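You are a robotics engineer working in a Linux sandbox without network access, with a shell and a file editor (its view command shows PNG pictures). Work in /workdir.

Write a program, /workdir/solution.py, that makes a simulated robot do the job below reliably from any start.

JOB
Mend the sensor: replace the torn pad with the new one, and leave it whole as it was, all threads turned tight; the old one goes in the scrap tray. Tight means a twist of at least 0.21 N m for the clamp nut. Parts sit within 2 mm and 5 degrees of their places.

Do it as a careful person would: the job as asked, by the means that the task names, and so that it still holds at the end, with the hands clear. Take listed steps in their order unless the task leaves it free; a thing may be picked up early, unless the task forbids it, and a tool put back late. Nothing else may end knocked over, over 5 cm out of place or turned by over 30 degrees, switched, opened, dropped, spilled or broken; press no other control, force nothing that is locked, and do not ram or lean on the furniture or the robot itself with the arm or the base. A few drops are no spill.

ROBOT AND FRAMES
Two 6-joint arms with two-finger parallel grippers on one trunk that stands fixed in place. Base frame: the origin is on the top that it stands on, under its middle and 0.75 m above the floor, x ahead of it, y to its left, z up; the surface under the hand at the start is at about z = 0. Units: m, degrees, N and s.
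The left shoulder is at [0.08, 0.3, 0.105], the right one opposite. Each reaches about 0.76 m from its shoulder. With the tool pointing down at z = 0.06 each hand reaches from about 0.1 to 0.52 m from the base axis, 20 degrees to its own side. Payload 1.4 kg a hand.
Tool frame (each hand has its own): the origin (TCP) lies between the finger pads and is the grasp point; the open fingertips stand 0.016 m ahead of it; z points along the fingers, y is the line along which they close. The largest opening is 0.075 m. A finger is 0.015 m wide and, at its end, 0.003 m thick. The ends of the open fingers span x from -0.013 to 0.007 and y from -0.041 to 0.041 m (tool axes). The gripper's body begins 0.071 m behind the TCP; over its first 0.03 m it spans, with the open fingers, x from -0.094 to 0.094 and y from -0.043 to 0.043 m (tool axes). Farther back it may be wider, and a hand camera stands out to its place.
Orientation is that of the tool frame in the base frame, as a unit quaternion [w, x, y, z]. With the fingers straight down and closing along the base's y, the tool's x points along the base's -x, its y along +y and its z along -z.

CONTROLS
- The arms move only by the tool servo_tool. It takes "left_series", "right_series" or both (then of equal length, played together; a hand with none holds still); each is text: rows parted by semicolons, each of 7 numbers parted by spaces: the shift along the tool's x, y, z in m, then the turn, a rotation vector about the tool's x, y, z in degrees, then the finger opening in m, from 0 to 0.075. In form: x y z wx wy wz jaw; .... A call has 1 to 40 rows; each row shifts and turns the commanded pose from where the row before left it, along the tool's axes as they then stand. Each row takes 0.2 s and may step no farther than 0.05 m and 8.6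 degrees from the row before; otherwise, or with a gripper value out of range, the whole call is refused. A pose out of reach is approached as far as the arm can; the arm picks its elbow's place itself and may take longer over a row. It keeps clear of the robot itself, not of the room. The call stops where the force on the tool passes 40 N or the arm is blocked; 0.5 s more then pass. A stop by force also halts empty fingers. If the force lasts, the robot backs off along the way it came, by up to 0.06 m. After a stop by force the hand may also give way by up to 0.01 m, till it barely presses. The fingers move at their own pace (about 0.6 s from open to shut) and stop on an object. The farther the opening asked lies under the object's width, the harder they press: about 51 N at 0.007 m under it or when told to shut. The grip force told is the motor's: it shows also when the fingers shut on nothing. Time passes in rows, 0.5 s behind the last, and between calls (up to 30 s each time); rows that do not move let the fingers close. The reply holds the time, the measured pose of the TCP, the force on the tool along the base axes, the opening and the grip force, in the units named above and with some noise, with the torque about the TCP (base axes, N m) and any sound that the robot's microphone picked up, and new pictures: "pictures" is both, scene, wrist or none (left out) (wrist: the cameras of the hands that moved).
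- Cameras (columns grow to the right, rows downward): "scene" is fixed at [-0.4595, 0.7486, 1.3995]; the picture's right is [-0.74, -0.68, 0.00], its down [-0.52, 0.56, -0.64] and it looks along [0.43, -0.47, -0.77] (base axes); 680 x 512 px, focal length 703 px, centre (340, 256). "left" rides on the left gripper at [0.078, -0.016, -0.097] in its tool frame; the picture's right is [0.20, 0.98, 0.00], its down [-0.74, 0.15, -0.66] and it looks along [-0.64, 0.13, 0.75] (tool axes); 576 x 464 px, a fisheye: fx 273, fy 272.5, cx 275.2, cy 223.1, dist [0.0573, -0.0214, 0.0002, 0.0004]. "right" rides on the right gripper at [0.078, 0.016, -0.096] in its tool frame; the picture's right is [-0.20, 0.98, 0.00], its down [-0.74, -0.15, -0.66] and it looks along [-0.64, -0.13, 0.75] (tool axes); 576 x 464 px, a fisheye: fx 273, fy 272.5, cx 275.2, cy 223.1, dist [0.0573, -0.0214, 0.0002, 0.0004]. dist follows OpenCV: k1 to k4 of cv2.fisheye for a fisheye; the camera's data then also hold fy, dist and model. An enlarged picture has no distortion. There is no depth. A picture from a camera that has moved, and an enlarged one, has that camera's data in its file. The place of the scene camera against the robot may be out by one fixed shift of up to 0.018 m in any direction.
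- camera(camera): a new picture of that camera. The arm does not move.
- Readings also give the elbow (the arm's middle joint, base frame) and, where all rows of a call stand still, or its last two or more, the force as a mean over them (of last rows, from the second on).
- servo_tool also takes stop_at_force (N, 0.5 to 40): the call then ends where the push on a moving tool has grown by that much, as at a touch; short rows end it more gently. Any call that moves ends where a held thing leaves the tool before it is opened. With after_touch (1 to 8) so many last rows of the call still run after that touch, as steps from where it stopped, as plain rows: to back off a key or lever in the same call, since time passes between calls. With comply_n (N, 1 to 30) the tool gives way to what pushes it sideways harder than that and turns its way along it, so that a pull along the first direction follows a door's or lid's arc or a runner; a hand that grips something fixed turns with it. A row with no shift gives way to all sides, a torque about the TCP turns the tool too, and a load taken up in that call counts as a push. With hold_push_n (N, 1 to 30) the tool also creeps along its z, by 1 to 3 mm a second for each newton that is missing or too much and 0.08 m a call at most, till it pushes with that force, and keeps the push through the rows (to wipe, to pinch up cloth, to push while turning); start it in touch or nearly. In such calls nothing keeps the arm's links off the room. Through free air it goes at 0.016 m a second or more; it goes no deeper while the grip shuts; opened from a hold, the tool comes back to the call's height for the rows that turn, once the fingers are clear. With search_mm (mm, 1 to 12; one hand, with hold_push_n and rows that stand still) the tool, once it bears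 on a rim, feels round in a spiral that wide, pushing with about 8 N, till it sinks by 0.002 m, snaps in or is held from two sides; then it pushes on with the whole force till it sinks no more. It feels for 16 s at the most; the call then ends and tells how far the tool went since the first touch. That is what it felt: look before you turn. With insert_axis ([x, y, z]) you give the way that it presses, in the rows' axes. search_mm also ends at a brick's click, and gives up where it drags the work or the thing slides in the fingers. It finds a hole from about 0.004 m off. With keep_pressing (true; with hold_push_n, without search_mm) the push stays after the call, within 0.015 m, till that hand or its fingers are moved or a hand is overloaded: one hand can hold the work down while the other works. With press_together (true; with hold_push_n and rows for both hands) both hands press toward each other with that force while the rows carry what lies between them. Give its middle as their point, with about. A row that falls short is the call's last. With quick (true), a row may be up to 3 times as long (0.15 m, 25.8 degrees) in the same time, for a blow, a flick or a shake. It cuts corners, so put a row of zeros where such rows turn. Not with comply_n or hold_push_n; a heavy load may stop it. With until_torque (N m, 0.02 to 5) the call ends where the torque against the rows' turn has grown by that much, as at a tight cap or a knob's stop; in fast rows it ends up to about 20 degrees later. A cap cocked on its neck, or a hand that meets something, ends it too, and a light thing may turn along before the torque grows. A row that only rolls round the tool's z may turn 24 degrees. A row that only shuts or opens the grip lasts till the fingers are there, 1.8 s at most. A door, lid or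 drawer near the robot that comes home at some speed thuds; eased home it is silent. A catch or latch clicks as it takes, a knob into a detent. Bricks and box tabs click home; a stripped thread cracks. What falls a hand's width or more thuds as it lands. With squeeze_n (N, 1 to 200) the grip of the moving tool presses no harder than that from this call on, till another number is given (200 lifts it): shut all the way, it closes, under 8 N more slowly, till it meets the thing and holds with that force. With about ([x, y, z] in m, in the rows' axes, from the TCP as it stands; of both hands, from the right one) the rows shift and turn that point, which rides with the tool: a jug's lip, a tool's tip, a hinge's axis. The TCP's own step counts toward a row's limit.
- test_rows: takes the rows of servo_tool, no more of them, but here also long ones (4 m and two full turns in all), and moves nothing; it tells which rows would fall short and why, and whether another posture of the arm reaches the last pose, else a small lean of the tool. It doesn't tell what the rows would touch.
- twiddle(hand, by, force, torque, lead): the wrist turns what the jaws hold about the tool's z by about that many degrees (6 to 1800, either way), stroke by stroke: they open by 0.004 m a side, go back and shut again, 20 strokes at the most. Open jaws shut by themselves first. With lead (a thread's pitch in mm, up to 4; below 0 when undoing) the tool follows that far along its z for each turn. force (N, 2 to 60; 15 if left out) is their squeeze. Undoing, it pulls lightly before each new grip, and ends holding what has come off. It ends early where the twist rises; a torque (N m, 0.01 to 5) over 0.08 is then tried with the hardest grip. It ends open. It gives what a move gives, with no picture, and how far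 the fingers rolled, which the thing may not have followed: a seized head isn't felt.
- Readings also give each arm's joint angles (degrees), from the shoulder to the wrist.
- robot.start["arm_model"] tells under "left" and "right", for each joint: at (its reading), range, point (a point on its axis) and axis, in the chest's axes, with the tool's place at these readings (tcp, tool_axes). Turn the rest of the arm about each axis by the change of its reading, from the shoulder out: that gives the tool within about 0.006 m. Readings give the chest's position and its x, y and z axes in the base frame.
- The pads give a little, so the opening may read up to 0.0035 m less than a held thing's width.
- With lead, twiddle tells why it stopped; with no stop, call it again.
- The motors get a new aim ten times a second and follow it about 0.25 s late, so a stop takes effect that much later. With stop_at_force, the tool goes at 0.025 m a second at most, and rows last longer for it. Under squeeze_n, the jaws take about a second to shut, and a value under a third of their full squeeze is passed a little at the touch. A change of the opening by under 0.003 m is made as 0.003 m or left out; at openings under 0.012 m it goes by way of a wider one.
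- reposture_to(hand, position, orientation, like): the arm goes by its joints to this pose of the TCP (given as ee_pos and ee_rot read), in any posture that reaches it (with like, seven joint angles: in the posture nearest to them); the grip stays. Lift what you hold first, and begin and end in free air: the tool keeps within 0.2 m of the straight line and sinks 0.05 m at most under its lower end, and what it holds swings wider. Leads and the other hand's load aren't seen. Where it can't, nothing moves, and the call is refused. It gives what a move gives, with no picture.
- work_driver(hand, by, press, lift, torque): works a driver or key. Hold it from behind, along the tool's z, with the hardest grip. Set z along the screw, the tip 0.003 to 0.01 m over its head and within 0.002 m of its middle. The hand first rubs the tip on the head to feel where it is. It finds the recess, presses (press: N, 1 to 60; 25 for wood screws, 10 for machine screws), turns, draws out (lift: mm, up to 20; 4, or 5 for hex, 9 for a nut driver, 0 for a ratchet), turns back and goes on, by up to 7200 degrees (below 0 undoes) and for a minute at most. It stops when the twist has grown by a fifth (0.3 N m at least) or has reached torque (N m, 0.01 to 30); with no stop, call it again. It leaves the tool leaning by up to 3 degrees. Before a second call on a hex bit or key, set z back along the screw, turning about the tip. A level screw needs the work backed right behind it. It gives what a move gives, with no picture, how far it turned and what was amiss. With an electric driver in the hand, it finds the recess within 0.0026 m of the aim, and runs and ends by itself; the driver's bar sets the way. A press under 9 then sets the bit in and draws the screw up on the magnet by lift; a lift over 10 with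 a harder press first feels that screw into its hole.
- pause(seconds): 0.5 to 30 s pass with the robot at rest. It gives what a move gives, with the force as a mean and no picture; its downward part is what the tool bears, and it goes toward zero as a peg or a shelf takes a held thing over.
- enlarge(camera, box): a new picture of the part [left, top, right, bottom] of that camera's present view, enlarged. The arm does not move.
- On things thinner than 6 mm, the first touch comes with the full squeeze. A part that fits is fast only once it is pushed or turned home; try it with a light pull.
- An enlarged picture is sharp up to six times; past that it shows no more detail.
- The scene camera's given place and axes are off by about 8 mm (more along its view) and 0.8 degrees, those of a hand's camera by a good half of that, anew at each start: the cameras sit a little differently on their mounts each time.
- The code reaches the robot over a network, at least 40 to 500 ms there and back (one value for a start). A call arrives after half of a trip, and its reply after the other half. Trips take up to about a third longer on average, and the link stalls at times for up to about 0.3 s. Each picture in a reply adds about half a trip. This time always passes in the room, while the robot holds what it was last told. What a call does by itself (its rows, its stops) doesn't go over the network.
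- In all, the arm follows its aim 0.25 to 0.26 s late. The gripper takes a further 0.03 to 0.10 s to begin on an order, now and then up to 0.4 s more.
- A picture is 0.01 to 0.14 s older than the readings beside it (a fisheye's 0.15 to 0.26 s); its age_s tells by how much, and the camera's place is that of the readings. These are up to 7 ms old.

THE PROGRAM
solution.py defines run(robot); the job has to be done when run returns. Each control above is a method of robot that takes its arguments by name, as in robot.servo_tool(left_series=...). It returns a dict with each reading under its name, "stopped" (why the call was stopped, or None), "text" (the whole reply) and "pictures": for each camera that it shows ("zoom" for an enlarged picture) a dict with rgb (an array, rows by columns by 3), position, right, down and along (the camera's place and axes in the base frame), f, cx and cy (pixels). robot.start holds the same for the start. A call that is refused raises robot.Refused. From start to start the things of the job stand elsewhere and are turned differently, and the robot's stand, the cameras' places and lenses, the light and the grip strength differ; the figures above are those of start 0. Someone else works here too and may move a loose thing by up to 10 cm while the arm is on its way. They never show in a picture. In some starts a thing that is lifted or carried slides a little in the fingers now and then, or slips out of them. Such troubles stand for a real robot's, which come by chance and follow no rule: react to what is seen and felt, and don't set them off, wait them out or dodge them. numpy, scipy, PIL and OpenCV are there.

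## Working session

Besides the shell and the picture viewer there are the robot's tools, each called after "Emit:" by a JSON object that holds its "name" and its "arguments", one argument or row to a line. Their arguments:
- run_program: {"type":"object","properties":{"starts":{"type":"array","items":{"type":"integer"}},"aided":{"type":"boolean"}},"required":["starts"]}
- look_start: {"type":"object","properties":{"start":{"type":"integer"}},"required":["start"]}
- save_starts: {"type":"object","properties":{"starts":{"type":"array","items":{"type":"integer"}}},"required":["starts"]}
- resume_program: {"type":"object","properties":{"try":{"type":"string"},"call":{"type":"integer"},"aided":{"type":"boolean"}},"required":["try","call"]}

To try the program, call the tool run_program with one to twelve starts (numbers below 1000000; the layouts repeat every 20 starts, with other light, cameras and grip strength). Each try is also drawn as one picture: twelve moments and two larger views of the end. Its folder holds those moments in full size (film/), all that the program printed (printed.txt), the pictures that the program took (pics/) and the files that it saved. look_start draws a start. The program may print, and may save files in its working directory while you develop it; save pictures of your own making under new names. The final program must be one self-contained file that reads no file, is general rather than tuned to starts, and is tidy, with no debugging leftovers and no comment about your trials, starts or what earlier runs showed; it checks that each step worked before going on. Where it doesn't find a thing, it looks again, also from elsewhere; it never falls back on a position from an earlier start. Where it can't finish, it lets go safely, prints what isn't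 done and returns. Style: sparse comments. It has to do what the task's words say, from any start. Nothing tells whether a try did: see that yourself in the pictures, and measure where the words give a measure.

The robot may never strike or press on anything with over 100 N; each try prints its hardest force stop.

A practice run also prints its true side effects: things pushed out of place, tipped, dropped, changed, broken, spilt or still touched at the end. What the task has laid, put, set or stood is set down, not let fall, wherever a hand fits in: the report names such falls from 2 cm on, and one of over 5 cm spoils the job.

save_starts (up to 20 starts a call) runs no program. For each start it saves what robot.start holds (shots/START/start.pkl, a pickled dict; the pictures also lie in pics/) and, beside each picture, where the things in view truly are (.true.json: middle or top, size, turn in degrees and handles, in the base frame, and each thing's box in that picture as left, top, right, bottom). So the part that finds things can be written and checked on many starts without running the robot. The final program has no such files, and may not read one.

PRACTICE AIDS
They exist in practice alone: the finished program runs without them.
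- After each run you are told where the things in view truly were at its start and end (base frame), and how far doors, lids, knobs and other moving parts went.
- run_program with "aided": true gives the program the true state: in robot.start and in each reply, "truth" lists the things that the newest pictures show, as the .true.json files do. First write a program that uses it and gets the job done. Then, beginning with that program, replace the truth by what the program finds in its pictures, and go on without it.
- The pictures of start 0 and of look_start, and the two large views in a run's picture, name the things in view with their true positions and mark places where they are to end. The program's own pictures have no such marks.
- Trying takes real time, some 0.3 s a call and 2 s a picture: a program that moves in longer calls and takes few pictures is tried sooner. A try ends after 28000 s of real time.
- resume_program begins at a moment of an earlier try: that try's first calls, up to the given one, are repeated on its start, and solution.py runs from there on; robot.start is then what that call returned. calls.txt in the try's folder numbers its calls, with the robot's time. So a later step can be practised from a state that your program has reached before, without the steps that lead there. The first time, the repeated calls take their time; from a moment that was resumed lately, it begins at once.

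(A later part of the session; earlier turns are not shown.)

```bash
cd /workdir; cp dev/sol_v11.py solution.py; cat src/60_job.py
```

```text
# ---------------------------------------------------------------- the job

LOOKOUTS = [np.array([x, y, 0.0]) for x in (0.2, 0.36) for y in (0, 0.17, -0.17, 0.34, -0.34, 0.48, -0.48)]
GRID = np.moveaxis(np.mgrid[0:400, -440:440], 0, -1) * CELL
NUT_OPEN, NUT_LIGHT, NUT_FIRM = 0.046, 0.025, 0.018
FREE_TURNS, TIGHT = 5.7, 0.42


class Job:
    def __init__(self, robot):
        self.hands = [Hand(robot, name) for name in ('left', 'right')]
        self.frame, self.nuts, self.old, self.new = Frame(), [Nut(-1), Nut(1)], Pad(torn=True), Pad(torn=False)
        self.sensor, self.tray = Sensor(self.frame, self.nuts), Tray()
        self.things = [self.sensor, self.tray, self.frame, *self.nuts, self.old, self.new]
        self.bare, self.checked = np.zeros(GRID.shape[:2], bool), False

    def place(self, thing):
        return self.sensor.pose @ thing.seat if thing.seated else thing.pose

    def holder(self, part):
        return next((hand for hand in self.hands if hand.held is part), None)

    def lying(self, but=None):
        return [thing for thing in self.things
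                if thing is not but and thing.pose is not None and not thing.seated and not self.holder(thing)]

    @staticmethod
    def nearest(hands, T):
        return sorted(hands, key=lambda hand: np.linalg.norm(T[:2, 3] - hand.base))

    def go(self, hand, goal):
        for other in self.hands:
            if other is not hand:
                other.withdraw()
        hand.travel(goal, lambda T: self.floor(hand.held, T))

    def floor(self, part, T):
        """The least height for a travelling hand. A part is carried low, except over the sensor."""
        if part is None:
            return TRAVEL
        P = apply(inv(self.sensor.pose) @ T, np.vstack([apply(part.hold, part.shape.corners()), WRIST]))
        return T[2, 3] + (np.interp(BODY.distance(P[:, :2]), [0.035, 0.075], [0.084, 0.042]) - P[:, 2]).max()

    # ------------------------------------------------------------ looking

    def look(self, hand, thing=None, guess=None, doubt=0):
        picture = hand.look() if guess is None else hand.look(thing.middle(guess), thing.view + doubt * MM)
        if hand.held and hand.held is not thing:
            picture.block(apply(inv(hand.mount) @ hand.held.hold, hand.held.shape.corners()), 8)
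        for part in filter(lambda other: isinstance(other, Part), self.lying()):
            if thing is self.tray and part.lies_on(thing) or thing is self.sensor and self.in_the_way(part):
                picture.block(apply(inv(picture.pose) @ part.pose, part.shape.corners()), 8)
        if isinstance(thing, Part) and not thing.seated and thing is not hand.held:
            picture.screens.append((inv(self.sensor.pose) @ picture.pose, self.sensor.screen(thing)))
        return picture

    def hidden(self, part, T, camera):
        """The share of a part at T that lies behind the sensor for a camera."""
        P, eye = apply(inv(self.sensor.pose) @ T, part.shape.corners()), (inv(self.sensor.pose) @ camera)[:3, 3]
        return self.sensor.shape.hides(P, eye, -3 * MM).mean() if P[:, 2].mean() < 0.035 else 0.0

    def see(self, hand, thing, guess, doubt):
        picture = self.look(hand, thing, guess, doubt)
        return picture, thing.measure(picture, guess, doubt)

    def spot(self, hand, thing, guess, doubt):
        """The picture and the thing's pose in it, if it shows the thing at a likely place."""
        picture, T = self.see(hand, thing, guess, doubt)
        return (picture, T) if T is not None and self.is_likely(thing, picture.pose @ T) else None

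    def survey(self, hand, view, thing=None):
        """Take a wide picture and note where the table is bare."""
        self.go(hand, view)
        picture = self.look(hand, thing)
        if hand.sightings:
            plan = Plan(picture, 0.0)
            ij = ((plan.xy - GRID[0, 0]) / CELL).round().astype(int)
            known = plan.seen & ((ij >= 0) & (ij < self.bare.shape)).all(-1)
            self.bare[tuple(ij[known].T)] = plan.bare()[known]
        return picture

    def views(self, hand, point, height):
        """Poses that show a point from the front and from either side."""
        front = hand.viewpoint(point, height)
        return [front] + [T for T in (front @ pose(yaw=-75), front @ pose(yaw=75)) if self.ease(hand, T, lift=0.0) > 0]

    def search(self, thing, near, hands):
        """Look from one place after another, the nearest first."""
        for point in [near] + sorted(LOOKOUTS, key=lambda p: np.linalg.norm(p - near)):
            hand = self.nearest(hands, pose(point))[0]
            closely = point is near and isinstance(thing, Part)
            for view in self.views(hand, point, 0.14) if closely else [hand.viewpoint(point)]:
                for guess in thing.candidates(self.survey(hand, view, thing), self.sensor):
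                    seen = self.spot(hand, thing, guess, thing.rough)
                    if seen and (thing in self.nuts or isinstance(thing, Pad) and tilt_of(guess) > thing.most_tilt):
                        seen = self.confirm(hand, thing, seen[0].pose @ seen[1])
                    if seen:
                        return hand, *seen
        raise Failed('the %s is nowhere to be seen' % thing.name)

    def confirm(self, hand, part, T):
        """What seems to be a part by its outline must show at the same place in a closer view of its face."""
        def worth(view):
            camera = view @ hand.mount
            return min(abs(unit((camera - T)[:3, 3]) @ T[:3, 2]), 0.6) - self.hidden(part, T, camera)
        for view in sorted(self.views(hand, part.middle(T), TRAVEL), key=worth, reverse=True)[:2]:
            self.go(hand, view)
            seen = self.spot(hand, part, T, 12)
            if seen and np.linalg.norm(part.middle(seen[0].pose @ seen[1]) - part.middle(T)) < 0.016:
                return seen
        return None

    def is_likely(self, thing, T):
        """Rule out a part's twin, and what only looks like it: that seems to lie far off, afloat or sunk."""
        if not isinstance(thing, Part):
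            return True
        twins = [self.place(other) for other in self.things if type(other) is type(thing) and other is not thing]
        if thing in self.nuts or tilt_of(T) > thing.most_tilt:
            if T[0, 3] > 0.48 or any(np.linalg.norm((twin - T)[:2, 3]) < 0.017 for twin in twins):
                return False
        P = apply(inv(self.sensor.pose) @ T, thing.shape.corners())
        sunk = (BODY.top * (BODY.distance(P[:, :2]) < -0.012) - P[:, 2]).max()
        return sunk < 0.018 and P[:, 2].min() < (0.085 if PLATE.distance(P[:, :2]).min() < 0 else 0.03)

    def find(self, thing, near):
        hand, picture, T = self.search(thing, np.array([*near[:2], 0.0]), self.hands)
        thing.doubted = False
        if thing is self.sensor:
            return self.learn(hand, picture, T)
        thing.pose, thing.seated = way_round(picture.pose @ T, thing.pose), False
        if isinstance(thing, Part) and self.in_the_way(thing, 0.03):
            if np.linalg.norm((thing.pose - self.sensor.pose @ thing.seat)[:2, 3]) < 0.012:
                self.go(hand, hand.facing((*thing.pose[:2, 3], TRAVEL)))
            self.inspect(hand, thing)
        if isinstance(thing, Part) and np.linalg.norm((thing.pose - self.tray.pose)[:2, 3]) < 0.14:
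            self.view_tray()

    def view_tray(self):
        hand = self.nearest(self.hands, self.tray.pose)[0]
        self.go(hand, hand.viewpoint(self.tray.pose[:3, 3] * [1, 1, 0], TRAVEL))
        self.locate(hand, self.tray)
        return hand

    def learn(self, hand, picture, T):
        """Take in a sighting of the sensor: a small miss is the arm's, a large one means that it was moved."""
        known = self.sensor.pose
        T = inv(picture.pose) @ way_round(picture.pose @ T, known)
        yaw = yaw_of(picture.pose @ T)
        seen = pose((*(picture.pose[:3, 3] - apply(pose(yaw=yaw), inv(T)[:3, 3]))[:2], 0), yaw=yaw)
        limit = 0.05 if not hand.sightings else 0.02 if len(hand.sightings) < 4 else 0.01
        if known is None or np.linalg.norm(difference(seen, known) * [1, 1, 0, 0, 0, 0.12]) > limit:
            self.sensor.pose = seen
        hand.learn(picture, T, self.sensor.pose)
        return self.sensor.pose is known

    def sight(self, hand):
        """Correct the hand's pose by the sensor."""
        for doubt in (6, 20):
            picture, T = self.see(hand, self.sensor, self.sensor.pose, doubt)
            if T is not None and self.learn(hand, picture, T):
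                return
            if T is not None:
                raise Retry('the sensor has been moved')
        self.sensor.doubted = True
        raise Retry('the sensor is not where it was')

    def locate(self, hand, thing, doubts=(8, 20)):
        """Measure a thing anew where it is thought to be; tells how far off that was."""
        guess = self.place(thing)
        for doubt in doubts:
            seen = self.spot(hand, thing, guess, doubt)
            if seen:
                thing.pose, thing.doubted = seen[0].pose @ seen[1], False
                return np.linalg.norm((thing.pose - guess)[:2, 3])
        thing.pose, thing.seated, thing.doubted = guess, False, True
        raise Retry('the %s is not where it was' % thing.name)

    def inspect(self, hand, part, slack=1.0):
        """Tell by sight whether a part is in its seat."""
        self.sight(hand)
        self.locate(hand, part)
        part.seated = part.sits(inv(self.sensor.pose) @ part.pose, slack)
        return part.seated

    def check_hold(self, hand):
        """Measure how the part lies in the fingers."""
        part = hand.held
        for doubt in (4, 12):
            _, T = self.see(hand, part, hand.pose @ part.hold, doubt)
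            if T is not None:
                part.hold = hand.mount @ T
                return True
        return False

    # ------------------------------------------------------------ planning

    def clearance(self, points, part):
        """The least sideways distance (mm) of points from the things that reach up to them, the part aside."""
        solids = [(thing.pose, thing.shape) for thing in self.lying(part) if thing is not self.sensor]
        solids += [(self.sensor.pose, solid) for solid in [PLATE] + self.sensor.model().solids]
        gaps = [1.0]
        for T, solid in solids:
            low = points[points[:, 2] < apply(T, solid.corners())[:, 2].max()]
            gap = solid.distance(apply(inv(T), low)[:, :2])
            gaps += list(np.maximum(gap, -gap - TRAY_WALL * MM) if solid is self.tray.shape else gap)
        return min(gaps) / MM

    def ease(self, hand, T, part=None, lift=0.02):
        """How well the hand can work at a pose, in degrees left to its joints; below zero it cannot."""
        wrist = apply(T, WRIST) - [0, 0, 0.009]
        if wrist[:, 2].min() < 0 or np.hypot(*wrist[:, :2].T).min() < 0.05 or not 0.15 < hand.room(T) < 0.62:
            return -1.0
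        ease = min(hand.margin(T, 27) - 3, hand.margin(lifted(T, lift)) + 1, 15)
        if ease <= 0 or wrist[:, 2].min() < 0.08 and self.clearance(wrist, part) < 10:
            return -1.0
        return ease / (1 + 20 * max((wrist[:, 0] - 0.39 - np.minimum(0.6 * wrist[:, 2], 0.05)).max(), 0))

    def ease_of_taking(self, hand, T, part, width):
        ease = self.ease(hand, T, part)
        if ease > 0 and not part.seated:
            fingers = np.vstack([on_finger(FINGER_HULL, side, width + spare * MM) * MM
                                 for side in (-1, 1) for spare in (2, 7, 12, 17)])
            ease = min(ease, max(self.clearance(apply(T, fingers), part), 0.1))
            ease *= 1 - 0.95 * self.hidden(part, part.pose, lifted(T, 0.03) @ hand.mount)
        for other, tried, across in part.attempts:
            ease *= 0.5 if other is hand and gap_between(T, tried) < 0.03 else 1
            ease *= 0.4 if across == width and abs(T[:3, 1] @ tried[:3, 1]) > 0.8 else 1
        return ease

    def plan(self, part, hands, goals=()):
        """The best hand, tool pose and width for taking a part to one of the goals, or None."""
        best, choice = 0.0, None
        for grasp, width, worth in part.grasps():
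            for hand in self.nearest(hands, self.place(part)):
                if 15 * worth > best:
                    ease = self.ease_of_taking(hand, self.place(part) @ grasp, part, width)
                    if goals and ease * worth > best:
                        ease = min(ease, max(self.ease(hand, goal @ grasp, part) for goal in goals))
                    if ease * worth > best:
                        best, choice = ease * worth, (hand, self.place(part) @ grasp, width)
        return choice

    def choose(self, part):
        choice = self.plan(part, self.hands)
        if choice is None:
            raise Failed('the %s is out of reach' % part.name)
        return choice

    def best_goal(self, hand, goals):
        """Of the poses for the held part, the index of the one that suits the arm best, or None."""
        tools = [goal @ inv(hand.held.hold) for goal in goals]
        eases = [self.ease(hand, T) - abs(wrap(heading(T) - hand.azimuth(T))) / 1000 for T in tools]
        return int(np.argmax(eases)) if max(eases) > -0.5 else None

    def free_spot(self, hands, part):
        """The nearest bare place to the sensor where the hands can put a part and take it again."""
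        free, cells = self.bare.copy(), np.dstack([GRID, 0 * self.bare])
        for T, shape in [(self.sensor.pose, PLATE)] + [(thing.pose, thing.shape) for thing in self.lying(part)]:
            free &= shape.distance(apply(inv(T), cells)[..., :2]) > 0.02
        room = cv2.distanceTransform(free.astype(np.uint8), cv2.DIST_L2, 5) * CELL - np.linalg.norm(part.shape.half)
        good = (room > 0.008) & (np.linalg.norm(GRID, axis=-1) > 0.18) & (GRID[..., 0] > 0.13) & (GRID[..., 0] < 0.37)
        for hand in hands:
            reach = np.linalg.norm(GRID - hand.base, axis=-1)
            good &= (reach > 0.18) & (reach < (0.34 if len(hands) == 1 else 0.43))
        cost = np.linalg.norm(GRID - self.sensor.pose[:2, 3], axis=-1) - 4 * np.minimum(room, 0.03)
        return GRID[good][cost[good].argmin()] if good.any() else None

    # ------------------------------------------------------------ handling

    def take(self, part, hand, goal, width):
        hand.jaw = width + 0.017
        part.attempts.append((hand, goal, width))
        for height in (0.045, 0.02):
            self.go(hand, lifted(goal, height))
            if part.seated:
                self.inspect(hand, part, 1.5)
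            elif self.hidden(part, part.pose, hand.pose @ hand.mount) > 0.25:
                self.sight(hand)
            else:
                self.locate(hand, part)
            goals = [self.place(part) @ grasp for grasp, across, _ in part.grasps() if across == width]
            shifts = [gap_between(T, goal) for T in goals]
            if min(shifts, default=1.0) > 0.02:
< truncated lines 284-368 >
... % part.name)

    def seats(self, part):
        """The poses in which a part fits. The frame goes back the way round that it was, if a hand can do that."""
        hand, home = self.holder(part), [self.sensor.pose @ part.seat]
        if part is self.frame and (self.best_goal(hand, home) == 0 if hand else self.plan(part, self.hands, home)):
            return [part.seat]
        return [part.seat @ pose(yaw=turn) for turn in part.turns]

    def insert(self, part, hands):
        """Bring a part into its seat and keep hold of it."""
        seats = self.seats(part)
        goals = [self.sensor.pose @ seat for seat in seats]
        hand = self.fetch(part, hands, goals)
        seat = pose(part.aim()) @ seats[self.best_goal(hand, goals)]

        def tool(height):
            return lifted(self.sensor.pose @ seat, height * MM) @ inv(part.hold)

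        def observe():
            if not self.check_hold(hand) or part.slant > part.most_slant:
                self.park(hand, [hand])
                raise Retry('the %s lies badly in the fingers' % part.name)
            self.sight(hand)
            return inv(self.sensor.pose) @ hand.pose @ part.hold

        for height in (STUD_TOP + 15 - part.seat[2, 3] / MM, part.entry + 7):
            self.go(hand, tool(height))
            observe()
        for count in range(6):
            hand.close_in(tool(part.entry + 3.5))
            corners = part.shape.corners()
            miss = apply(observe(), corners) - apply(lifted(seat, (part.entry + 3.5) * MM), corners)
            if abs(miss * [1, 1, 0.35]).max() < (0.45 + 0.08 * count) * MM:
                break
        lag = difference(hand.aim, hand.pose)
        for rubbing in (False, True):
            if rubbing:
                hand.wiggle(displaced(tool(0), lag), 1.6 * MM)
            hand.feel(-1, (part.entry + 8) * MM, 1.5 * MM)
            seen = observe()
            if part.is_in(seen):
                return hand
            if not rubbing:
                part.misses.append((seen - part.seat)[:3, 3])
        raise Retry('the %s does not go in' % part.name)

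    # ------------------------------------------------------------ threads

    def over_nut(self, hand, nut, roll, rise=0.0):
        """The hand on a nut, with the fingertips above the pad."""
        height = max(nut.seat[2, 3] / MM + nut.tip, POCKET_FLOOR + PAD_HEIGHT + 2) + TIP + rise
        return hand.facing((*(self.sensor.pose @ nut.seat)[:2, 3], height * MM), roll)

    def swing(self, hand, nut):
        """The widest range through which the hand can roll on a nut."""
        best, low = (0, 0), None
        for roll in range(-110, 111, 10):
            T = self.over_nut(hand, nut, roll)
            T[2, 3] = (THREAD_TOP + nut.tip + TIP) * MM
            if self.ease(hand, T, lift=0.0) <= 0:
                low = None
            elif low is None:
                low = roll
            elif roll - low > best[1] - best[0]:
                best = low, roll
        return best

    def hand_for(self, nut):
        hands = self.nearest(self.hands, self.sensor.pose @ nut.seat)
        hand = max(hands, key=lambda hand: np.ptp(self.swing(hand, nut)))
        if np.ptp(self.swing(hand, nut)) < 30:
            raise Failed('a clamp nut is out of reach')
        return hand

    def reach_nut(self, nut, hand, way):
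        """Put the open fingers round a nut, ready to undo it (way 1) or do it up (-1)."""
        first, last = self.swing(hand, nut)[::way]
        hand.jaw = NUT_OPEN
        for roll in (last, (first + last) / 2, first):
            self.go(hand, self.over_nut(hand, nut, roll, 24))
            self.sight(hand)
        hand.move(self.over_nut(hand, nut, first), 0.004)

    def stroke(self, hand, nut, end):
        """Roll the hand round a nut; if it grips, it follows the thread."""
        start = hand.aim
        roll = wrap(heading(start) - hand.azimuth(start))
        turns = (end - roll) / 360 * hand.gripping
        n, xy = int(abs(end - roll) / 12) + 1, self.place(nut)[:2, 3]
        done = np.minimum(np.arange(1, n + 2) / n, 1)
        if hand.gripping:
            rise = turns * THREAD_PITCH * MM * done
        else:
            rise = (self.over_nut(hand, nut, end, 3.5)[2, 3] - start[2, 3]) * np.minimum(6 * done, 1)
        nut.engaged = np.clip(nut.engaged - turns, 0.0, THREAD_TURNS)
        path = [hand.facing((*xy, start[2, 3] + dz), roll + (end - roll) * k) for k, dz in zip(done, rise)]
        hand.follow(path, quick=True)

    def regrip(self, hand, nut, roll, jaw):
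        if hand.gripping:
            hand.grip(NUT_OPEN)
            self.stroke(hand, nut, roll)
        self.sight(hand)
        hand.settle(self.over_nut(hand, nut, roll), 1.2 * MM, 2)
        hand.grip(jaw)
        if not 0.0255 < hand.width < 0.03:
            hand.grip(NUT_OPEN)
            nut.pose, nut.doubted = self.place(nut), True
            raise Retry('the fingers did not close on a clamp nut')

    def comes_off(self, hand, nut):
        """Pull lightly on a nut. If it is free, it stays in the hand."""
        aim, nut.pose, nut.hold = hand.aim, self.place(nut), inv(hand.pose) @ self.place(nut)
        if hand.feel(1, 0.007):
            hand.follow([aim, aim])
            return False
        hand.held, nut.seated, nut.engaged = nut, False, 0.0
        return True

    def undo(self, nut, hand):
        first, last = self.swing(hand, nut)
        self.reach_nut(nut, hand, 1)
        nut.tight = False
        for count in range(int(12 * 360 / (last - first))):
            self.regrip(hand, nut, first, NUT_LIGHT if count else NUT_FIRM)
            self.stroke(hand, nut, last)
            if nut.engaged < 0.2 and self.comes_off(hand, nut):
                return
        raise Failed('a clamp nut does not come off')

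    def start_thread(self, nut, hand):
        """Give a nut its first turn on the stud, and try whether it has caught."""
        last, first = self.swing(hand, nut)
        self.stroke(hand, nut, last)
        while nut.engaged < 0.25:
            self.regrip(hand, nut, first, NUT_LIGHT)
            self.stroke(hand, nut, last)
        if self.comes_off(hand, nut):
            raise Retry('a clamp nut did not catch its thread')

    def do_up(self, nut, hand):
        """Run a nut down with a light grip, then tighten it in small steps with a firm one."""
        last, first = self.swing(hand, nut)
        while nut.engaged < FREE_TURNS - 0.05:
            self.regrip(hand, nut, first, NUT_LIGHT)
            self.stroke(hand, nut, max(last, first - (FREE_TURNS - nut.engaged) * 360))
            if hand.torque[2] > np.median(hand.roll_drag) + 0.2 and len(hand.roll_drag) > 3:
                break
            hand.roll_drag.append(hand.torque[2])
        for _ in range(int(720 / (first - last)) + 1):
            self.regrip(hand, nut, first, NUT_FIRM)
            roll, twisting = first, 0.0
            while roll > last and twisting < TIGHT:
                roll -= 4 if twisting > 0.1 else 10
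                self.stroke(hand, nut, roll)
                twisting = hand.torque[2] - np.median(hand.roll_drag)
            if twisting >= TIGHT:
                return
        raise Failed('a clamp nut does not get tight')

    # ------------------------------------------------------------ steps

    def wake(self, hand):
        """Tell how the hand's camera sits, and how the arm's readings err."""
        for point in sorted(LOOKOUTS, key=lambda p: np.linalg.norm(p[:2] - hand.base))[:5]:
            if hand.find_fingers():
                break
            self.go(hand, hand.viewpoint(point))
        else:
            raise Failed('the %s camera does not show the fingers' % hand.name)
        between = np.r_[np.mean([hand.base for hand in self.hands], 0) + [0.2, 0], 0]
        self.learn(*self.search(self.sensor, between if self.sensor.pose is None else self.sensor.pose[:3, 3], [hand]))
        for roll in (-55, 55):
            self.go(hand, hand.viewpoint(self.sensor.middle(self.sensor.pose), 0.135) @ pose(yaw=roll))
            self.sight(hand)

    def prepare(self):
        for hand in self.hands:
            hand.withdraw()
        for hand in self.hands:
            if len(hand.sightings) < 3:
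                self.wake(hand)
        for thing, hand in ((self.tray, self.hands[1]), (self.new, self.hands[0])):
            if thing.pose is None:
                self.find(thing, hand.base + [0.27, 0])

    def in_the_way(self, part, margin=0.003):
        if part.seated or self.holder(part):
            return True
        return PLATE.distance(apply(inv(self.sensor.pose) @ part.pose, part.shape.corners())[:, :2]).min() < margin

    def piled(self):
        """The parts that have come to lie on others or, save the torn pad, in the tray; the topmost first."""
        loose = self.lying(self.sensor)
        pairs = [(part, other) for part, other in permutations(loose, 2)
                 if part is not self.tray and (part, other) != (self.old, self.tray) and part.lies_on(other)]
        return sorted((part for part, _ in pairs), key=lambda part: any(part is other for _, other in pairs))

    def set_aside(self, part):
        if not self.holder(part):
            screwed = part.seated and part in self.nuts
            hand = self.hand_for(part) if screwed else self.choose(part)[0]
            self.find_room(hand, [hand], part)
            if screwed:
                self.undo(part, hand)
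        hand = self.lift(part)
        self.park(hand, [hand])

    def scrapped(self):
        return not (self.old.seated or self.holder(self.old)) and \
            self.tray.shape.distance(apply(inv(self.tray.pose), self.old.pose[:3, 3])[:2]) < -0.022

    def scrap(self, pad):
        lies = [pose(), pad.resting(pad.pose)] if pad.tipped else [pose()]
        floor = lifted(self.tray.pose, TRAY_FLOOR * MM)
        hand = self.fetch(pad, self.hands, [floor @ pose(yaw=yaw) @ lie for lie in lies for yaw in range(0, 360, 45)])
        self.hover(hand, (*self.tray.pose[:2, 3], TRAY_FLOOR * MM), 0.038)
        if self.locate(hand, self.tray) > 0.025:
            raise Retry('the tray has been moved')
        if not self.set_down(hand, (*self.tray.pose[:2, 3], TRAY_FLOOR * MM)):
            raise Retry('the torn pad did not get down to the floor of the tray')
        self.locate(self.view_tray(), pad)

    def fit(self, part):
        hand = self.insert(part, self.hands)
        self.release(hand)
        part.seated = part.doubted = True
        if not self.inspect(hand, part):
            raise Retry('the %s is not in its seat' % part.name)

    def fasten(self, nut):
        hand = self.hand_for(nut)
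        if nut.seated:
            self.reach_nut(nut, hand, -1)
            self.regrip(hand, nut, self.swing(hand, nut)[1], NUT_LIGHT)
            hand.feel(-1, 0.005, 1.5 * MM)
        else:
            nut.engaged = 0.0
            self.insert(nut, [hand])
            hand.held, nut.seated = None, True
        if nut.engaged < 0.7:
            self.start_thread(nut, hand)
        self.do_up(nut, hand)
        hand.nudge([0, 0, 0, 0, 0, difference(hand.pose, hand.aim)[5]])
        hand.grip(NUT_OPEN)
        hand.move(lifted(hand.aim, 0.024), 0.005)
        nut.engaged = THREAD_TURNS
        if not self.inspect(hand, nut):
            raise Failed('a clamp nut jammed before it was down')
        nut.tight = True

    def check(self):
        """Look the finished work over."""
        self.locate(self.view_tray(), self.old)
        hand = self.nearest(self.hands, self.sensor.pose)[0]
        self.go(hand, hand.viewpoint(self.sensor.middle(self.sensor.pose), 0.125))
        self.inspect(hand, self.new, 1.5)
        self.checked = True

    def pending(self):
        """The steps that are left, in their order."""
        if self.new.pose is None:
            return [('find the parts and mend the sensor', self.prepare)]
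        above = [*self.nuts, self.frame] if not self.new.seated else [] if self.frame.seated else self.nuts
        steps = [('lay the %s on the table' % part.name, self.set_aside, part) for part in self.piled()]
        steps += [('take off the ' + part.name, self.set_aside, part) for part in above if self.in_the_way(part)]
        steps += [('stand up the ' + part.name, self.set_aside, part) for part in (self.new, *self.nuts) if part.tipped]
        if not self.scrapped():
            steps.append(('put the torn pad in the tray', self.scrap, self.old))
        for part in (self.new, self.frame):
            if not part.seated or part in above:
                steps.append(('fit the ' + part.name, self.fit, part))
        for nut in self.nuts:
            if above or not nut.tight:
                steps.append(('tighten the ' + nut.name, self.fasten, nut))
        if steps or not self.checked:
            self.checked = False
            steps.append(('check the work', self.check))
        held = [hand.held for hand in self.hands if hand.held and hand.held not in steps[0]]
        return [('put down the ' + part.name, self.set_aside, part) for part in held] + steps

    def recover(self):
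        """Free the fingers of a nut that is on its stud, and find what has gone astray."""
        for hand in self.hands:
            if hand.gripping and not hand.held:
                hand.grip(min(hand.width + 0.018, OPEN))
        for thing in self.things:
            if thing.doubted:
                self.find(thing, thing.pose[:2, 3])

    def leave(self):
        """Lay down what is still held and take the hands away."""
        for hand in self.hands:
            for action in (lambda: hand.held and self.park(hand, [hand]),
                           lambda: hand.held and hand.feel(-1, 0.2, 4 * MM) and self.release(hand),
                           lambda: hand.held or hand.grip(min(max(hand.jaw, hand.width + 0.018 * hand.gripping), OPEN)),
                           hand.withdraw):
                try:
                    action()
                except Exception as trouble:
                    print('While leaving:', trouble)

    def mend(self):
        tries = Counter()
        try:
            while self.pending():
                try:
                    self.recover()
                    for words, step, *things in self.pending()[:1]:
                        tries[words] += 1
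                        if tries[words] > 14:
                            raise Failed('a step went wrong again and again')
                        step(*things)
                except Retry as trouble:
                    print('Looking again:', trouble)
                    tries[None] += 1
                    if tries[None] > 40:
                        raise Failed('too much went wrong')
            print('The sensor is mended.')
        except Exception as trouble:
            print('Gave up: %s. Not done: %s.' % (trouble, ', '.join(step[0] for step in self.pending())))
        self.leave()


def run(robot):
    Job(robot).mend()
```

```bash
cd /workdir; cat src/50_things.py
```

```text
# ---------------------------------------------------------------- the things

class Thing:
    """Found roughly by a template on a plan view, then exactly by its edges. Its origin is at its foot.

    levels are the heights at which it may stand, rough is how far off the template may be (mm).
    A match needs the quality and count in plenty, or those in enough if it bears out a close guess.
    """
    levels, yaws, rough, view, waist = (0,), range(0, 180, 6), 22, 0.075, 0.7
    pose, seated, doubted = None, False, False

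    def __init__(self, name, shape):
        self.name, self.shape = name, shape

    def middle(self, T):
        return apply(T, [0, 0, self.shape.top * self.waist])

    def candidates(self, picture, sensor):
        found = []
        for level in self.levels:
            plan = Plan(picture, level * MM + self.shape.top)
            found += [(score, lifted(T, -self.shape.top))
                      for score, T in plan.peaks(self.feature(plan), self.template, self.yaws)]
        return self.distinct(picture, found)

    def distinct(self, picture, found):
        """Of scored poses, the best four that lie apart in the picture."""
        kept = []
        for _, T in sorted(found, key=lambda item: -item[0]):
            ray = unit(self.middle(T) - picture.pose[:3, 3])
            if len(kept) < 4 and all(np.linalg.norm(ray - other) > 0.04 for _, other in kept):
                kept.append((T, ray))
        return [T for T, _ in kept]

    def measure(self, picture, guess, doubt):
        """The pose in the camera's frame, or None. doubt tells how far off the guess may be (mm)."""
        match = self.match(picture, guess, doubt)
        T = picture.pose @ match.T
        close = np.linalg.norm(self.middle(T) - self.middle(guess)) < 0.01 and tilt_of(inv(guess) @ T) < 20
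        quality, count = self.enough if close and doubt < 10 else self.plenty
        return match.T if match.quality > quality and match.count > count else None

    def match(self, picture, guess, doubt):
        T, model = inv(picture.pose) @ guess, self.model()
        pixels = doubt * MM * picture.f[0] / np.linalg.norm(T[:3, 3])
        reaches = [reach for reach in (24, 12) if reach < 1.5 * pixels] + [6, 3, 2]
        prior = spread(doubt, doubt, doubt / 3, doubt / 2)
        best = Match(picture, model, T, prior, reaches)
        for a in range(45, 360, 90):
            if best.quality < 0.85 or doubt > 10:
                start = T @ pose(apply(pose(yaw=a), [0.6 * doubt * MM, 0, 0]))
                best = max(best, Match(picture, model, start, prior, reaches), key=lambda m: m.count)
        while 0 < best.quality < 0.92:
            again = Match(picture, model, best.T, prior, reaches[-3:])
            if again.count < best.count + 3:
                break
            best = again
        return best


class Tray(Thing):
    view, yaws = 0.13, range(0, 180, 3)

    def __init__(self):
        super().__init__('scrap tray', Prism(140, 110, 8, 0, 25))

    def feature(self, plan):
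        return plan.red()

    def template(self, xy):
        gap = self.shape.distance(xy) / MM
        return gap < -2, (gap > 4) & (gap < 15)

    def measure(self, picture, guess, doubt):
        plan = Plan(picture, self.shape.top * 0.6)
        found = plan.peaks(plan.red(), self.template, self.yaws, 0.4)
        score, T = max(found, key=lambda item: item[0], default=(0, None))
        return inv(picture.pose) @ lifted(T, -plan.height) if score > 0.45 else None


class Part(Thing):
    """A thing that is handled. grips maps the hand's turn on it to its width there.

    tip is the fingertips' height over its foot, squeeze how far under its width the jaws are sent,
    entry how far it sinks once it meets its seat, shifts how far from its middle it may be taken
    (all mm). turns are the ways round that it fits.
    """
    levels, turns, most_slant, most_tilt = (0, 15, 50), (0, 180), 30, 55
    leans, shifts = (0, -8, 8, -15, 15, -22, 22), (0,)

    def __init__(self, name, shape, seat, seated=True):
        super().__init__(name, shape)
        self.seat, self.seated, self.hold = pose(np.array(seat) * MM), seated, None
        self.attempts, self.misses = [], deque(maxlen=3)

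    def rematch(self, picture, best, starts, reaches):
        """The best of a match and those that begin at other poses of the part's middle."""
        starts = [inv(picture.pose) @ T @ pose(-self.middle(pose())) for T in starts]
        model = self.model()
        others = sorted((Match(picture, model, T, spread(6, 6, 6, 6), reaches) for T in starts), key=lambda m: m.score)
        others += [Match(picture, model, other.T, spread(4, 4, 10, 6), (8, 5, 3, 2)) for other in others[-5:]]
        return max([best] + others, key=lambda m: m.score + 0.01 * (m is best))

    def grasps(self):
        """Poses of the tool on the part, each with the part's width there and a worth."""
        for shift, lean, (turn, width) in product(self.shifts, self.leans, self.grips.items()):
            tips = pose(np.array([shift, 0, self.tip + 6 * abs(np.sin(lean * DEG))]) * MM, yaw=turn) @ pitched(lean)
            worth = 1 / (1 + abs(lean) / 12 + abs(shift) / 20) / width
            yield tips @ DOWN @ pose((0, 0, -TIP * MM)), width * MM, worth

    def aim(self):
        """The least shift from the seat's middle that keeps away from the places where the part has missed."""
        shifts = [np.array([x, y, 0]) * 0.25 * MM for x, y in product(range(-12, 13), repeat=2)]
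        return min((shift for shift in shifts if all(np.hypot(*(shift - miss)[:2]) > 1.6 * MM for miss in self.misses)),
                   key=np.linalg.norm)

    @property
    def slant(self):
        """The angle between the held part's axis and the hand's."""
        return tilt_of(DOWN @ self.hold)

    @property
    def centred(self):
        return abs(self.hold[1, 3]) < 0.012

    def lies(self):
        """The ways in which the held part may be set down on the origin, the best first."""
        yield pose()

    def resting(self, T):
        """The part turned as at T and lying on the origin."""
        T = pose(R=T[:3, :3])
        return pose((*-self.middle(T)[:2], -apply(T, self.shape.corners())[:, 2].min())) @ T

    def lies_on(self, other):
        """Whether it has come to lie on top of another loose thing."""
        ways = np.array([[np.cos(a), np.sin(a), 0] for a in np.arange(72) * 5 * DEG]).T
        mine, its = (apply(thing.pose, thing.shape.corners()) @ ways for thing in (self, other))
        up = next((thing.pose[:3, 2] for thing in (self, other) if isinstance(thing, Frame)), [0, 0, 1])
        higher = isinstance(other, Tray) or (self.middle(self.pose) - other.middle(other.pose)) @ up > 0
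        return higher and (mine.max(0) - its.min(0)).min() > 3 * MM

    def is_in(self, T):
        """Whether a held part, at a pose in the sensor's frame, has passed the rim of its seat."""
        return self.sits(T)

    def sits(self, T, slack=1.0):
        """Whether a pose in the sensor's frame is that of the part in its seat."""
        miss = (T - self.seat)[:3, 3] / MM
        return max(np.hypot(*miss[:2]) / 3, abs(miss[2]) / 2.3, tilt_of(T) / 3, abs(wrap(yaw_of(T), 180)) / 5) < slack


class Frame(Part):
    grips, tip, squeeze, entry = {0: 54, 180: 54}, 1.5, 4.0, STUD_TOP - BODY_TOP
    shifts, enough, plenty = (0, -15, 15, -30, 30), (0.62, 35), (0.68, 120)
    rests = [twist(np.radians([0, 0, 0, roll, pitch, 0])) for roll in (-25, 0, 25) for pitch in range(-40, 41, 20)]

    def __init__(self):
        super().__init__('clamp frame', Prism(120, 54, 3, 0, FRAME_HEIGHT), (0, 0, BODY_TOP))

    def model(self):
        return frame_model()

    def grasps(self):
        """Where it lies against something, it can be moved by a bar beside its window."""
        for grasp, width, worth in super().grasps():
            yield grasp, width, worth
            for side in (-1, 1) if abs(grasp[0, 3]) < 0.01 and not self.seated else ():
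                yield pose((0, side * (width - FRAME_BAR * MM) / 2, 0)) @ grasp, FRAME_BAR * MM, worth / 8

    def match(self, picture, guess, doubt):
        """A loose frame may lean on the sensor, and then lies higher or lower than guessed."""
        best, eye, middle = super().match(picture, guess, doubt), picture.pose[:3, 3], self.middle(guess)
        if self.seated or doubt < 20 or best.score > 0.8:
            return best
        starts = [pose(eye + (middle - eye) * (z - eye[2]) / (middle[2] - eye[2]), yaw=yaw_of(guess)) @ lean
                  for z in (0.01, 0.035, 0.06) for lean in self.rests]
        return self.rematch(picture, best, starts, (24, 16, 8, 2))

    def feature(self, plan):
        return plan.blue()

    def template(self, xy):
        gap, window = self.shape.distance(xy) / MM, Prism(42, 32, 0, 0, 0).distance(xy) / MM
        return (gap < -1) & (window > 1), (gap > 4) & (gap < 12) | (window < -3)


class Tumbler(Part):
    """A small part that may come to rest on its side or upside down.

    rests are the ways in which it may lie, safe_tilts those from which it won't roll over when let go.
    roam is how far it may get when it falls. least_facing leaves out the views from the side
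    in which any straight edges would pass for it.
    """
    torn = False

    @property
    def tipped(self):
        return not self.seated and tilt_of(self.pose) > self.most_tilt

    def candidates(self, picture, sensor):
        """The likeliest outlines on the table, on the sensor's plate and on its top."""
        matches = []
        for height, centre, radius, count in ((0.017, self.pose, self.roam, 200), (0.031, sensor.pose, 0.1, 80),
                                              (0.065, sensor.pose, 0.075, 40)):
            found = Plan(picture, height).outlines(self, centre[:2, 3], radius)
            matches += [Match(picture, self.model(), inv(picture.pose) @ T, spread(4, 6, 8, 6), (5, 3, 2))
                        for T in found[-count:]]
        return self.distinct(picture, [(match.score, picture.pose @ match.T) for match in matches])

    def match(self, picture, guess, doubt):
        best, middle = super().match(picture, guess, doubt), self.middle(guess)
        if self.seated or best.score > 0.7:
            return best
        found = Plan(picture, middle[2]).outlines(self, middle[:2], 0.012 + doubt * MM)
        middle = np.mean([self.middle(T) for T in found[-6:]] or [middle], 0)
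        for reaches in ((24, 16, 8, 2), (16, 8, 4, 2)):
            if best.score <= 0.7:
                best = self.rematch(picture, best, [pose(middle) @ rest for rest in self.rests], reaches)
                middle = self.middle(picture.pose @ best.T)
        return best

    def grasps(self):
        """A part that has tipped over and is still needed is taken with the hand leaning toward its top."""
        if not self.tipped:
            yield from super().grasps()
            return
        middle, tilt = self.middle(self.pose), tilt_of(self.pose)
        height = (middle[2] - apply(self.pose, self.shape.corners())[:, 2].min()) / MM
        leans = range(38, 33 if tilt > 150 and not self.torn else -12, -3)
        for (yaw, width), lean, turn in product(self.sides(), leans, (0, 180)):
            depth = min((height - 2 - 6 * abs(np.sin(lean * DEG))) / np.cos(lean * DEG), 7)
            T = pose(middle, yaw=yaw) @ pitched(lean) @ pose(yaw=turn) @ DOWN @ pose((0, 0, (depth - TIP) * MM))
            grasp = inv(self.pose) @ T
            yield grasp, width * MM, np.exp(-tilt_of((T if self.torn else grasp) @ DOWN) / 25)

    def lies(self):
        """What the hand cannot set upright, it sets down less tipped than it was."""
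        for tilt, way in product(self.safe_tilts if self.slant > 10 else [0], (-1, 1)):
            T = self.resting(inv(self.hold) @ pitched(way * tilt) @ self.hold)
            if tilt_of(T @ inv(self.hold) @ DOWN) < 41:
                yield T


class Nut(Tumbler):
    """engaged counts its turns on the stud."""
    grips, tip, squeeze, entry = dict.fromkeys(range(0, 360, 30), 27.5), 3.0, 3.5, STUD_TOP - THREAD_TOP
    turns, leans, most_slant, most_tilt = range(0, 360, 30), (0,), 7, 20
    rough, view, roam, least_facing = 12, 0.06, 0.6, 0.4
    enough, plenty = (0.52, 50), (0.67, 50)
    rests = [pose(), pitched(180)] + [pose(yaw=yaw) @ pitched(tilt) for tilt in (39, 90) for yaw in range(0, 360, 20)]
    safe_tilts = [*range(0, 109, 3), 180]

    def __init__(self, side):
        super().__init__('clamp nut', disc(28, 0, NUT_HEIGHT), (side * STUD_X, 0, FRAME_TOP))
        self.tight = False

    @property
    def engaged(self):
        return (THREAD_TOP - self.seat[2, 3] / MM) / THREAD_PITCH

    @engaged.setter
    def engaged(self, turns):
        self.seat[2, 3] = (THREAD_TOP - turns * THREAD_PITCH) * MM

    def is_in(self, T):
        return self.sits(T) and T[2, 3] < (THREAD_TOP + 1.4) * MM

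    def sits(self, T, slack=1.0):
        miss = (T - self.seat)[:3, 3] / MM
        return max(np.hypot(*miss[:2]), abs(miss[2]) * 0.8, tilt_of(T) / 5) < 2.5 * slack

    def model(self):
        return nut_model()

    def match(self, picture, guess, doubt):
        """A nut looks much the same either way up. Its turn about its own axis stays that of the guess."""
        best = super().match(picture, guess, doubt)
        if not self.seated:
            upturned = picture.pose @ best.T @ pose(self.middle(pose())) @ pitched(180)
            best = self.rematch(picture, best, [upturned], (16, 8, 4, 2))
        best.T = best.T @ pose(yaw=-yaw_of(inv(guess) @ picture.pose @ best.T))
        return best

    def sides(self):
        """The ways in which a hand may lean on the tipped part, each with the width between its fingers."""
        yaws = range(0, 360, 20) if tilt_of(self.pose) > 150 else [np.arctan2(*self.pose[1::-1, 2]) / DEG]
        return [(yaw, self.grips[0]) for yaw in yaws]


class Pad(Tumbler):
    """Upright, it is told by its dots and taken by its gel; tipped over, by its edges and its flange."""
    grips, tip, squeeze, entry = {0: 30, 90: 40, 180: 30, 270: 40}, 9.0, 3.2, BODY_TOP - POCKET_FLOOR
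    rough, view, waist, roam, least_facing = 50, 0.038, 0.15, 0.16, 0.0
    enough, plenty = (0.6, 50), (0.81, 100)
    rests = [pose(yaw=yaw) @ pitched(tilt) @ pose(yaw=turn)
             for tilt, turn in [(180, 0), *product((75, 110, 150), (0, 90))] for yaw in range(0, 360, 15)]
    safe_tilts = [*range(0, 50, 3), 113, 180]

    def __init__(self, torn):
        super().__init__('torn pad' if torn else 'new pad', Prism(50, 40, 0, 0, PAD_HEIGHT), (0, 0, POCKET_FLOOR), torn)
        self.torn = torn

    def model(self):
        return pad_model()

    def candidates(self, picture, sensor):
        """First places that tile the view: the dots show only in an enlarged picture."""
        ahead = pose((*picture.pose[:2, 3], 0), yaw=np.arctan2(*picture.pose[1::-1, 2]) / DEG)
        yield from (ahead @ pose((x, y, 0.008)) for x in (0.11, 0.0) for y in (0, -0.12, 0.12))
        if self.hold is not None:
            yield from super().candidates(picture, sensor)

    def measure(self, picture, guess, doubt):
        near = inv(picture.pose) @ guess
        for T in pads_in(picture, self.middle(guess)[2] + 0.015, near if doubt < 5 else None):
            place = picture.pose @ T
            plausible = tilt_of(place) < self.most_tilt and abs(place[2, 3] - guess[2, 3]) < 0.06
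            if plausible and self.is_torn(picture, T) == self.torn:
                return way_round(T, near)
        return super().measure(picture, guess, min(doubt, 12)) if tilt_of(guess) > self.most_tilt else None

    def sides(self):
        return [(np.arctan2(*(way * self.pose[1::-1, axis])) / DEG + 90, 2 * self.shape.half[axis] / MM)
                for axis in (0, 1) for way in (-1, 1) if abs(self.pose[2, axis]) < 0.72]

    @staticmethod
    def is_torn(picture, T):
        """A tear shows between the dots as a streak that is darker than both its sides."""
        ij = np.moveaxis(np.mgrid[-1.5:2, -2.5:2.6:0.2], 0, -1)
        P = np.dstack([ij * DOT_PITCH, np.full(ij.shape[:2], PAD_HEIGHT)]) * MM
        shade = np.log(picture.sample(picture.project(apply(T, P))).mean(-1) + 10)
        return np.median((np.minimum(shade[:, :-8], shade[:, 8:]) - shade[:, 4:-4]).max(1)) > 0.3


class Sensor(Thing):
    view, enough, plenty = 0.09, (0.47, 80), (0.47, 80)

    def __init__(self, frame, nuts):
        super().__init__('sensor', Prism(120, 54, 3, 0, FRAME_TOP))
        self.frame, self.nuts = frame, nuts

    def model(self):
        gel = Prism(40, 30, 3, BODY_TOP, POCKET_FLOOR + PAD_HEIGHT)
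        model = base_model(bare=not self.frame.seated) + Model([], [gel])
        if self.frame.seated:
            model += frame_model(BODY_TOP, 0.4, holes=False)
        for nut in self.nuts:
            x = nut.seat[0, 3] / MM
            if not nut.seated:
                model += stud_model(FRAME_TOP if self.frame.seated else BODY_TOP, x)
            elif abs(nut.engaged - THREAD_TURNS) < 0.01:
                model += nut_model(FRAME_TOP, x)
            else:
                model += Model([], [disc(29, FRAME_TOP, THREAD_TOP + NUT_HEIGHT, (x, 0))])
        return model

    def screen(self, part):
        """The bulk within and behind which a loose part's edges don't count. The pocket's would pass for a pad's."""
        top = STUD_TOP if isinstance(part, Pad) else FRAME_TOP if self.frame.seated else BODY_TOP
        return Prism(120, 54 if self.frame.seated else 48, 2, 0, top - 4)

    def feature(self, plan):
        return plan.blue() if self.frame.seated else plan.dark()

    def template(self, xy):
        if self.frame.seated:
            return self.frame.template(xy)
        gap = self.shape.distance(xy) / MM
        return (gap < -3) & (abs(xy[..., 0]) > 0.027), (gap > 10) & (gap < 22)
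```

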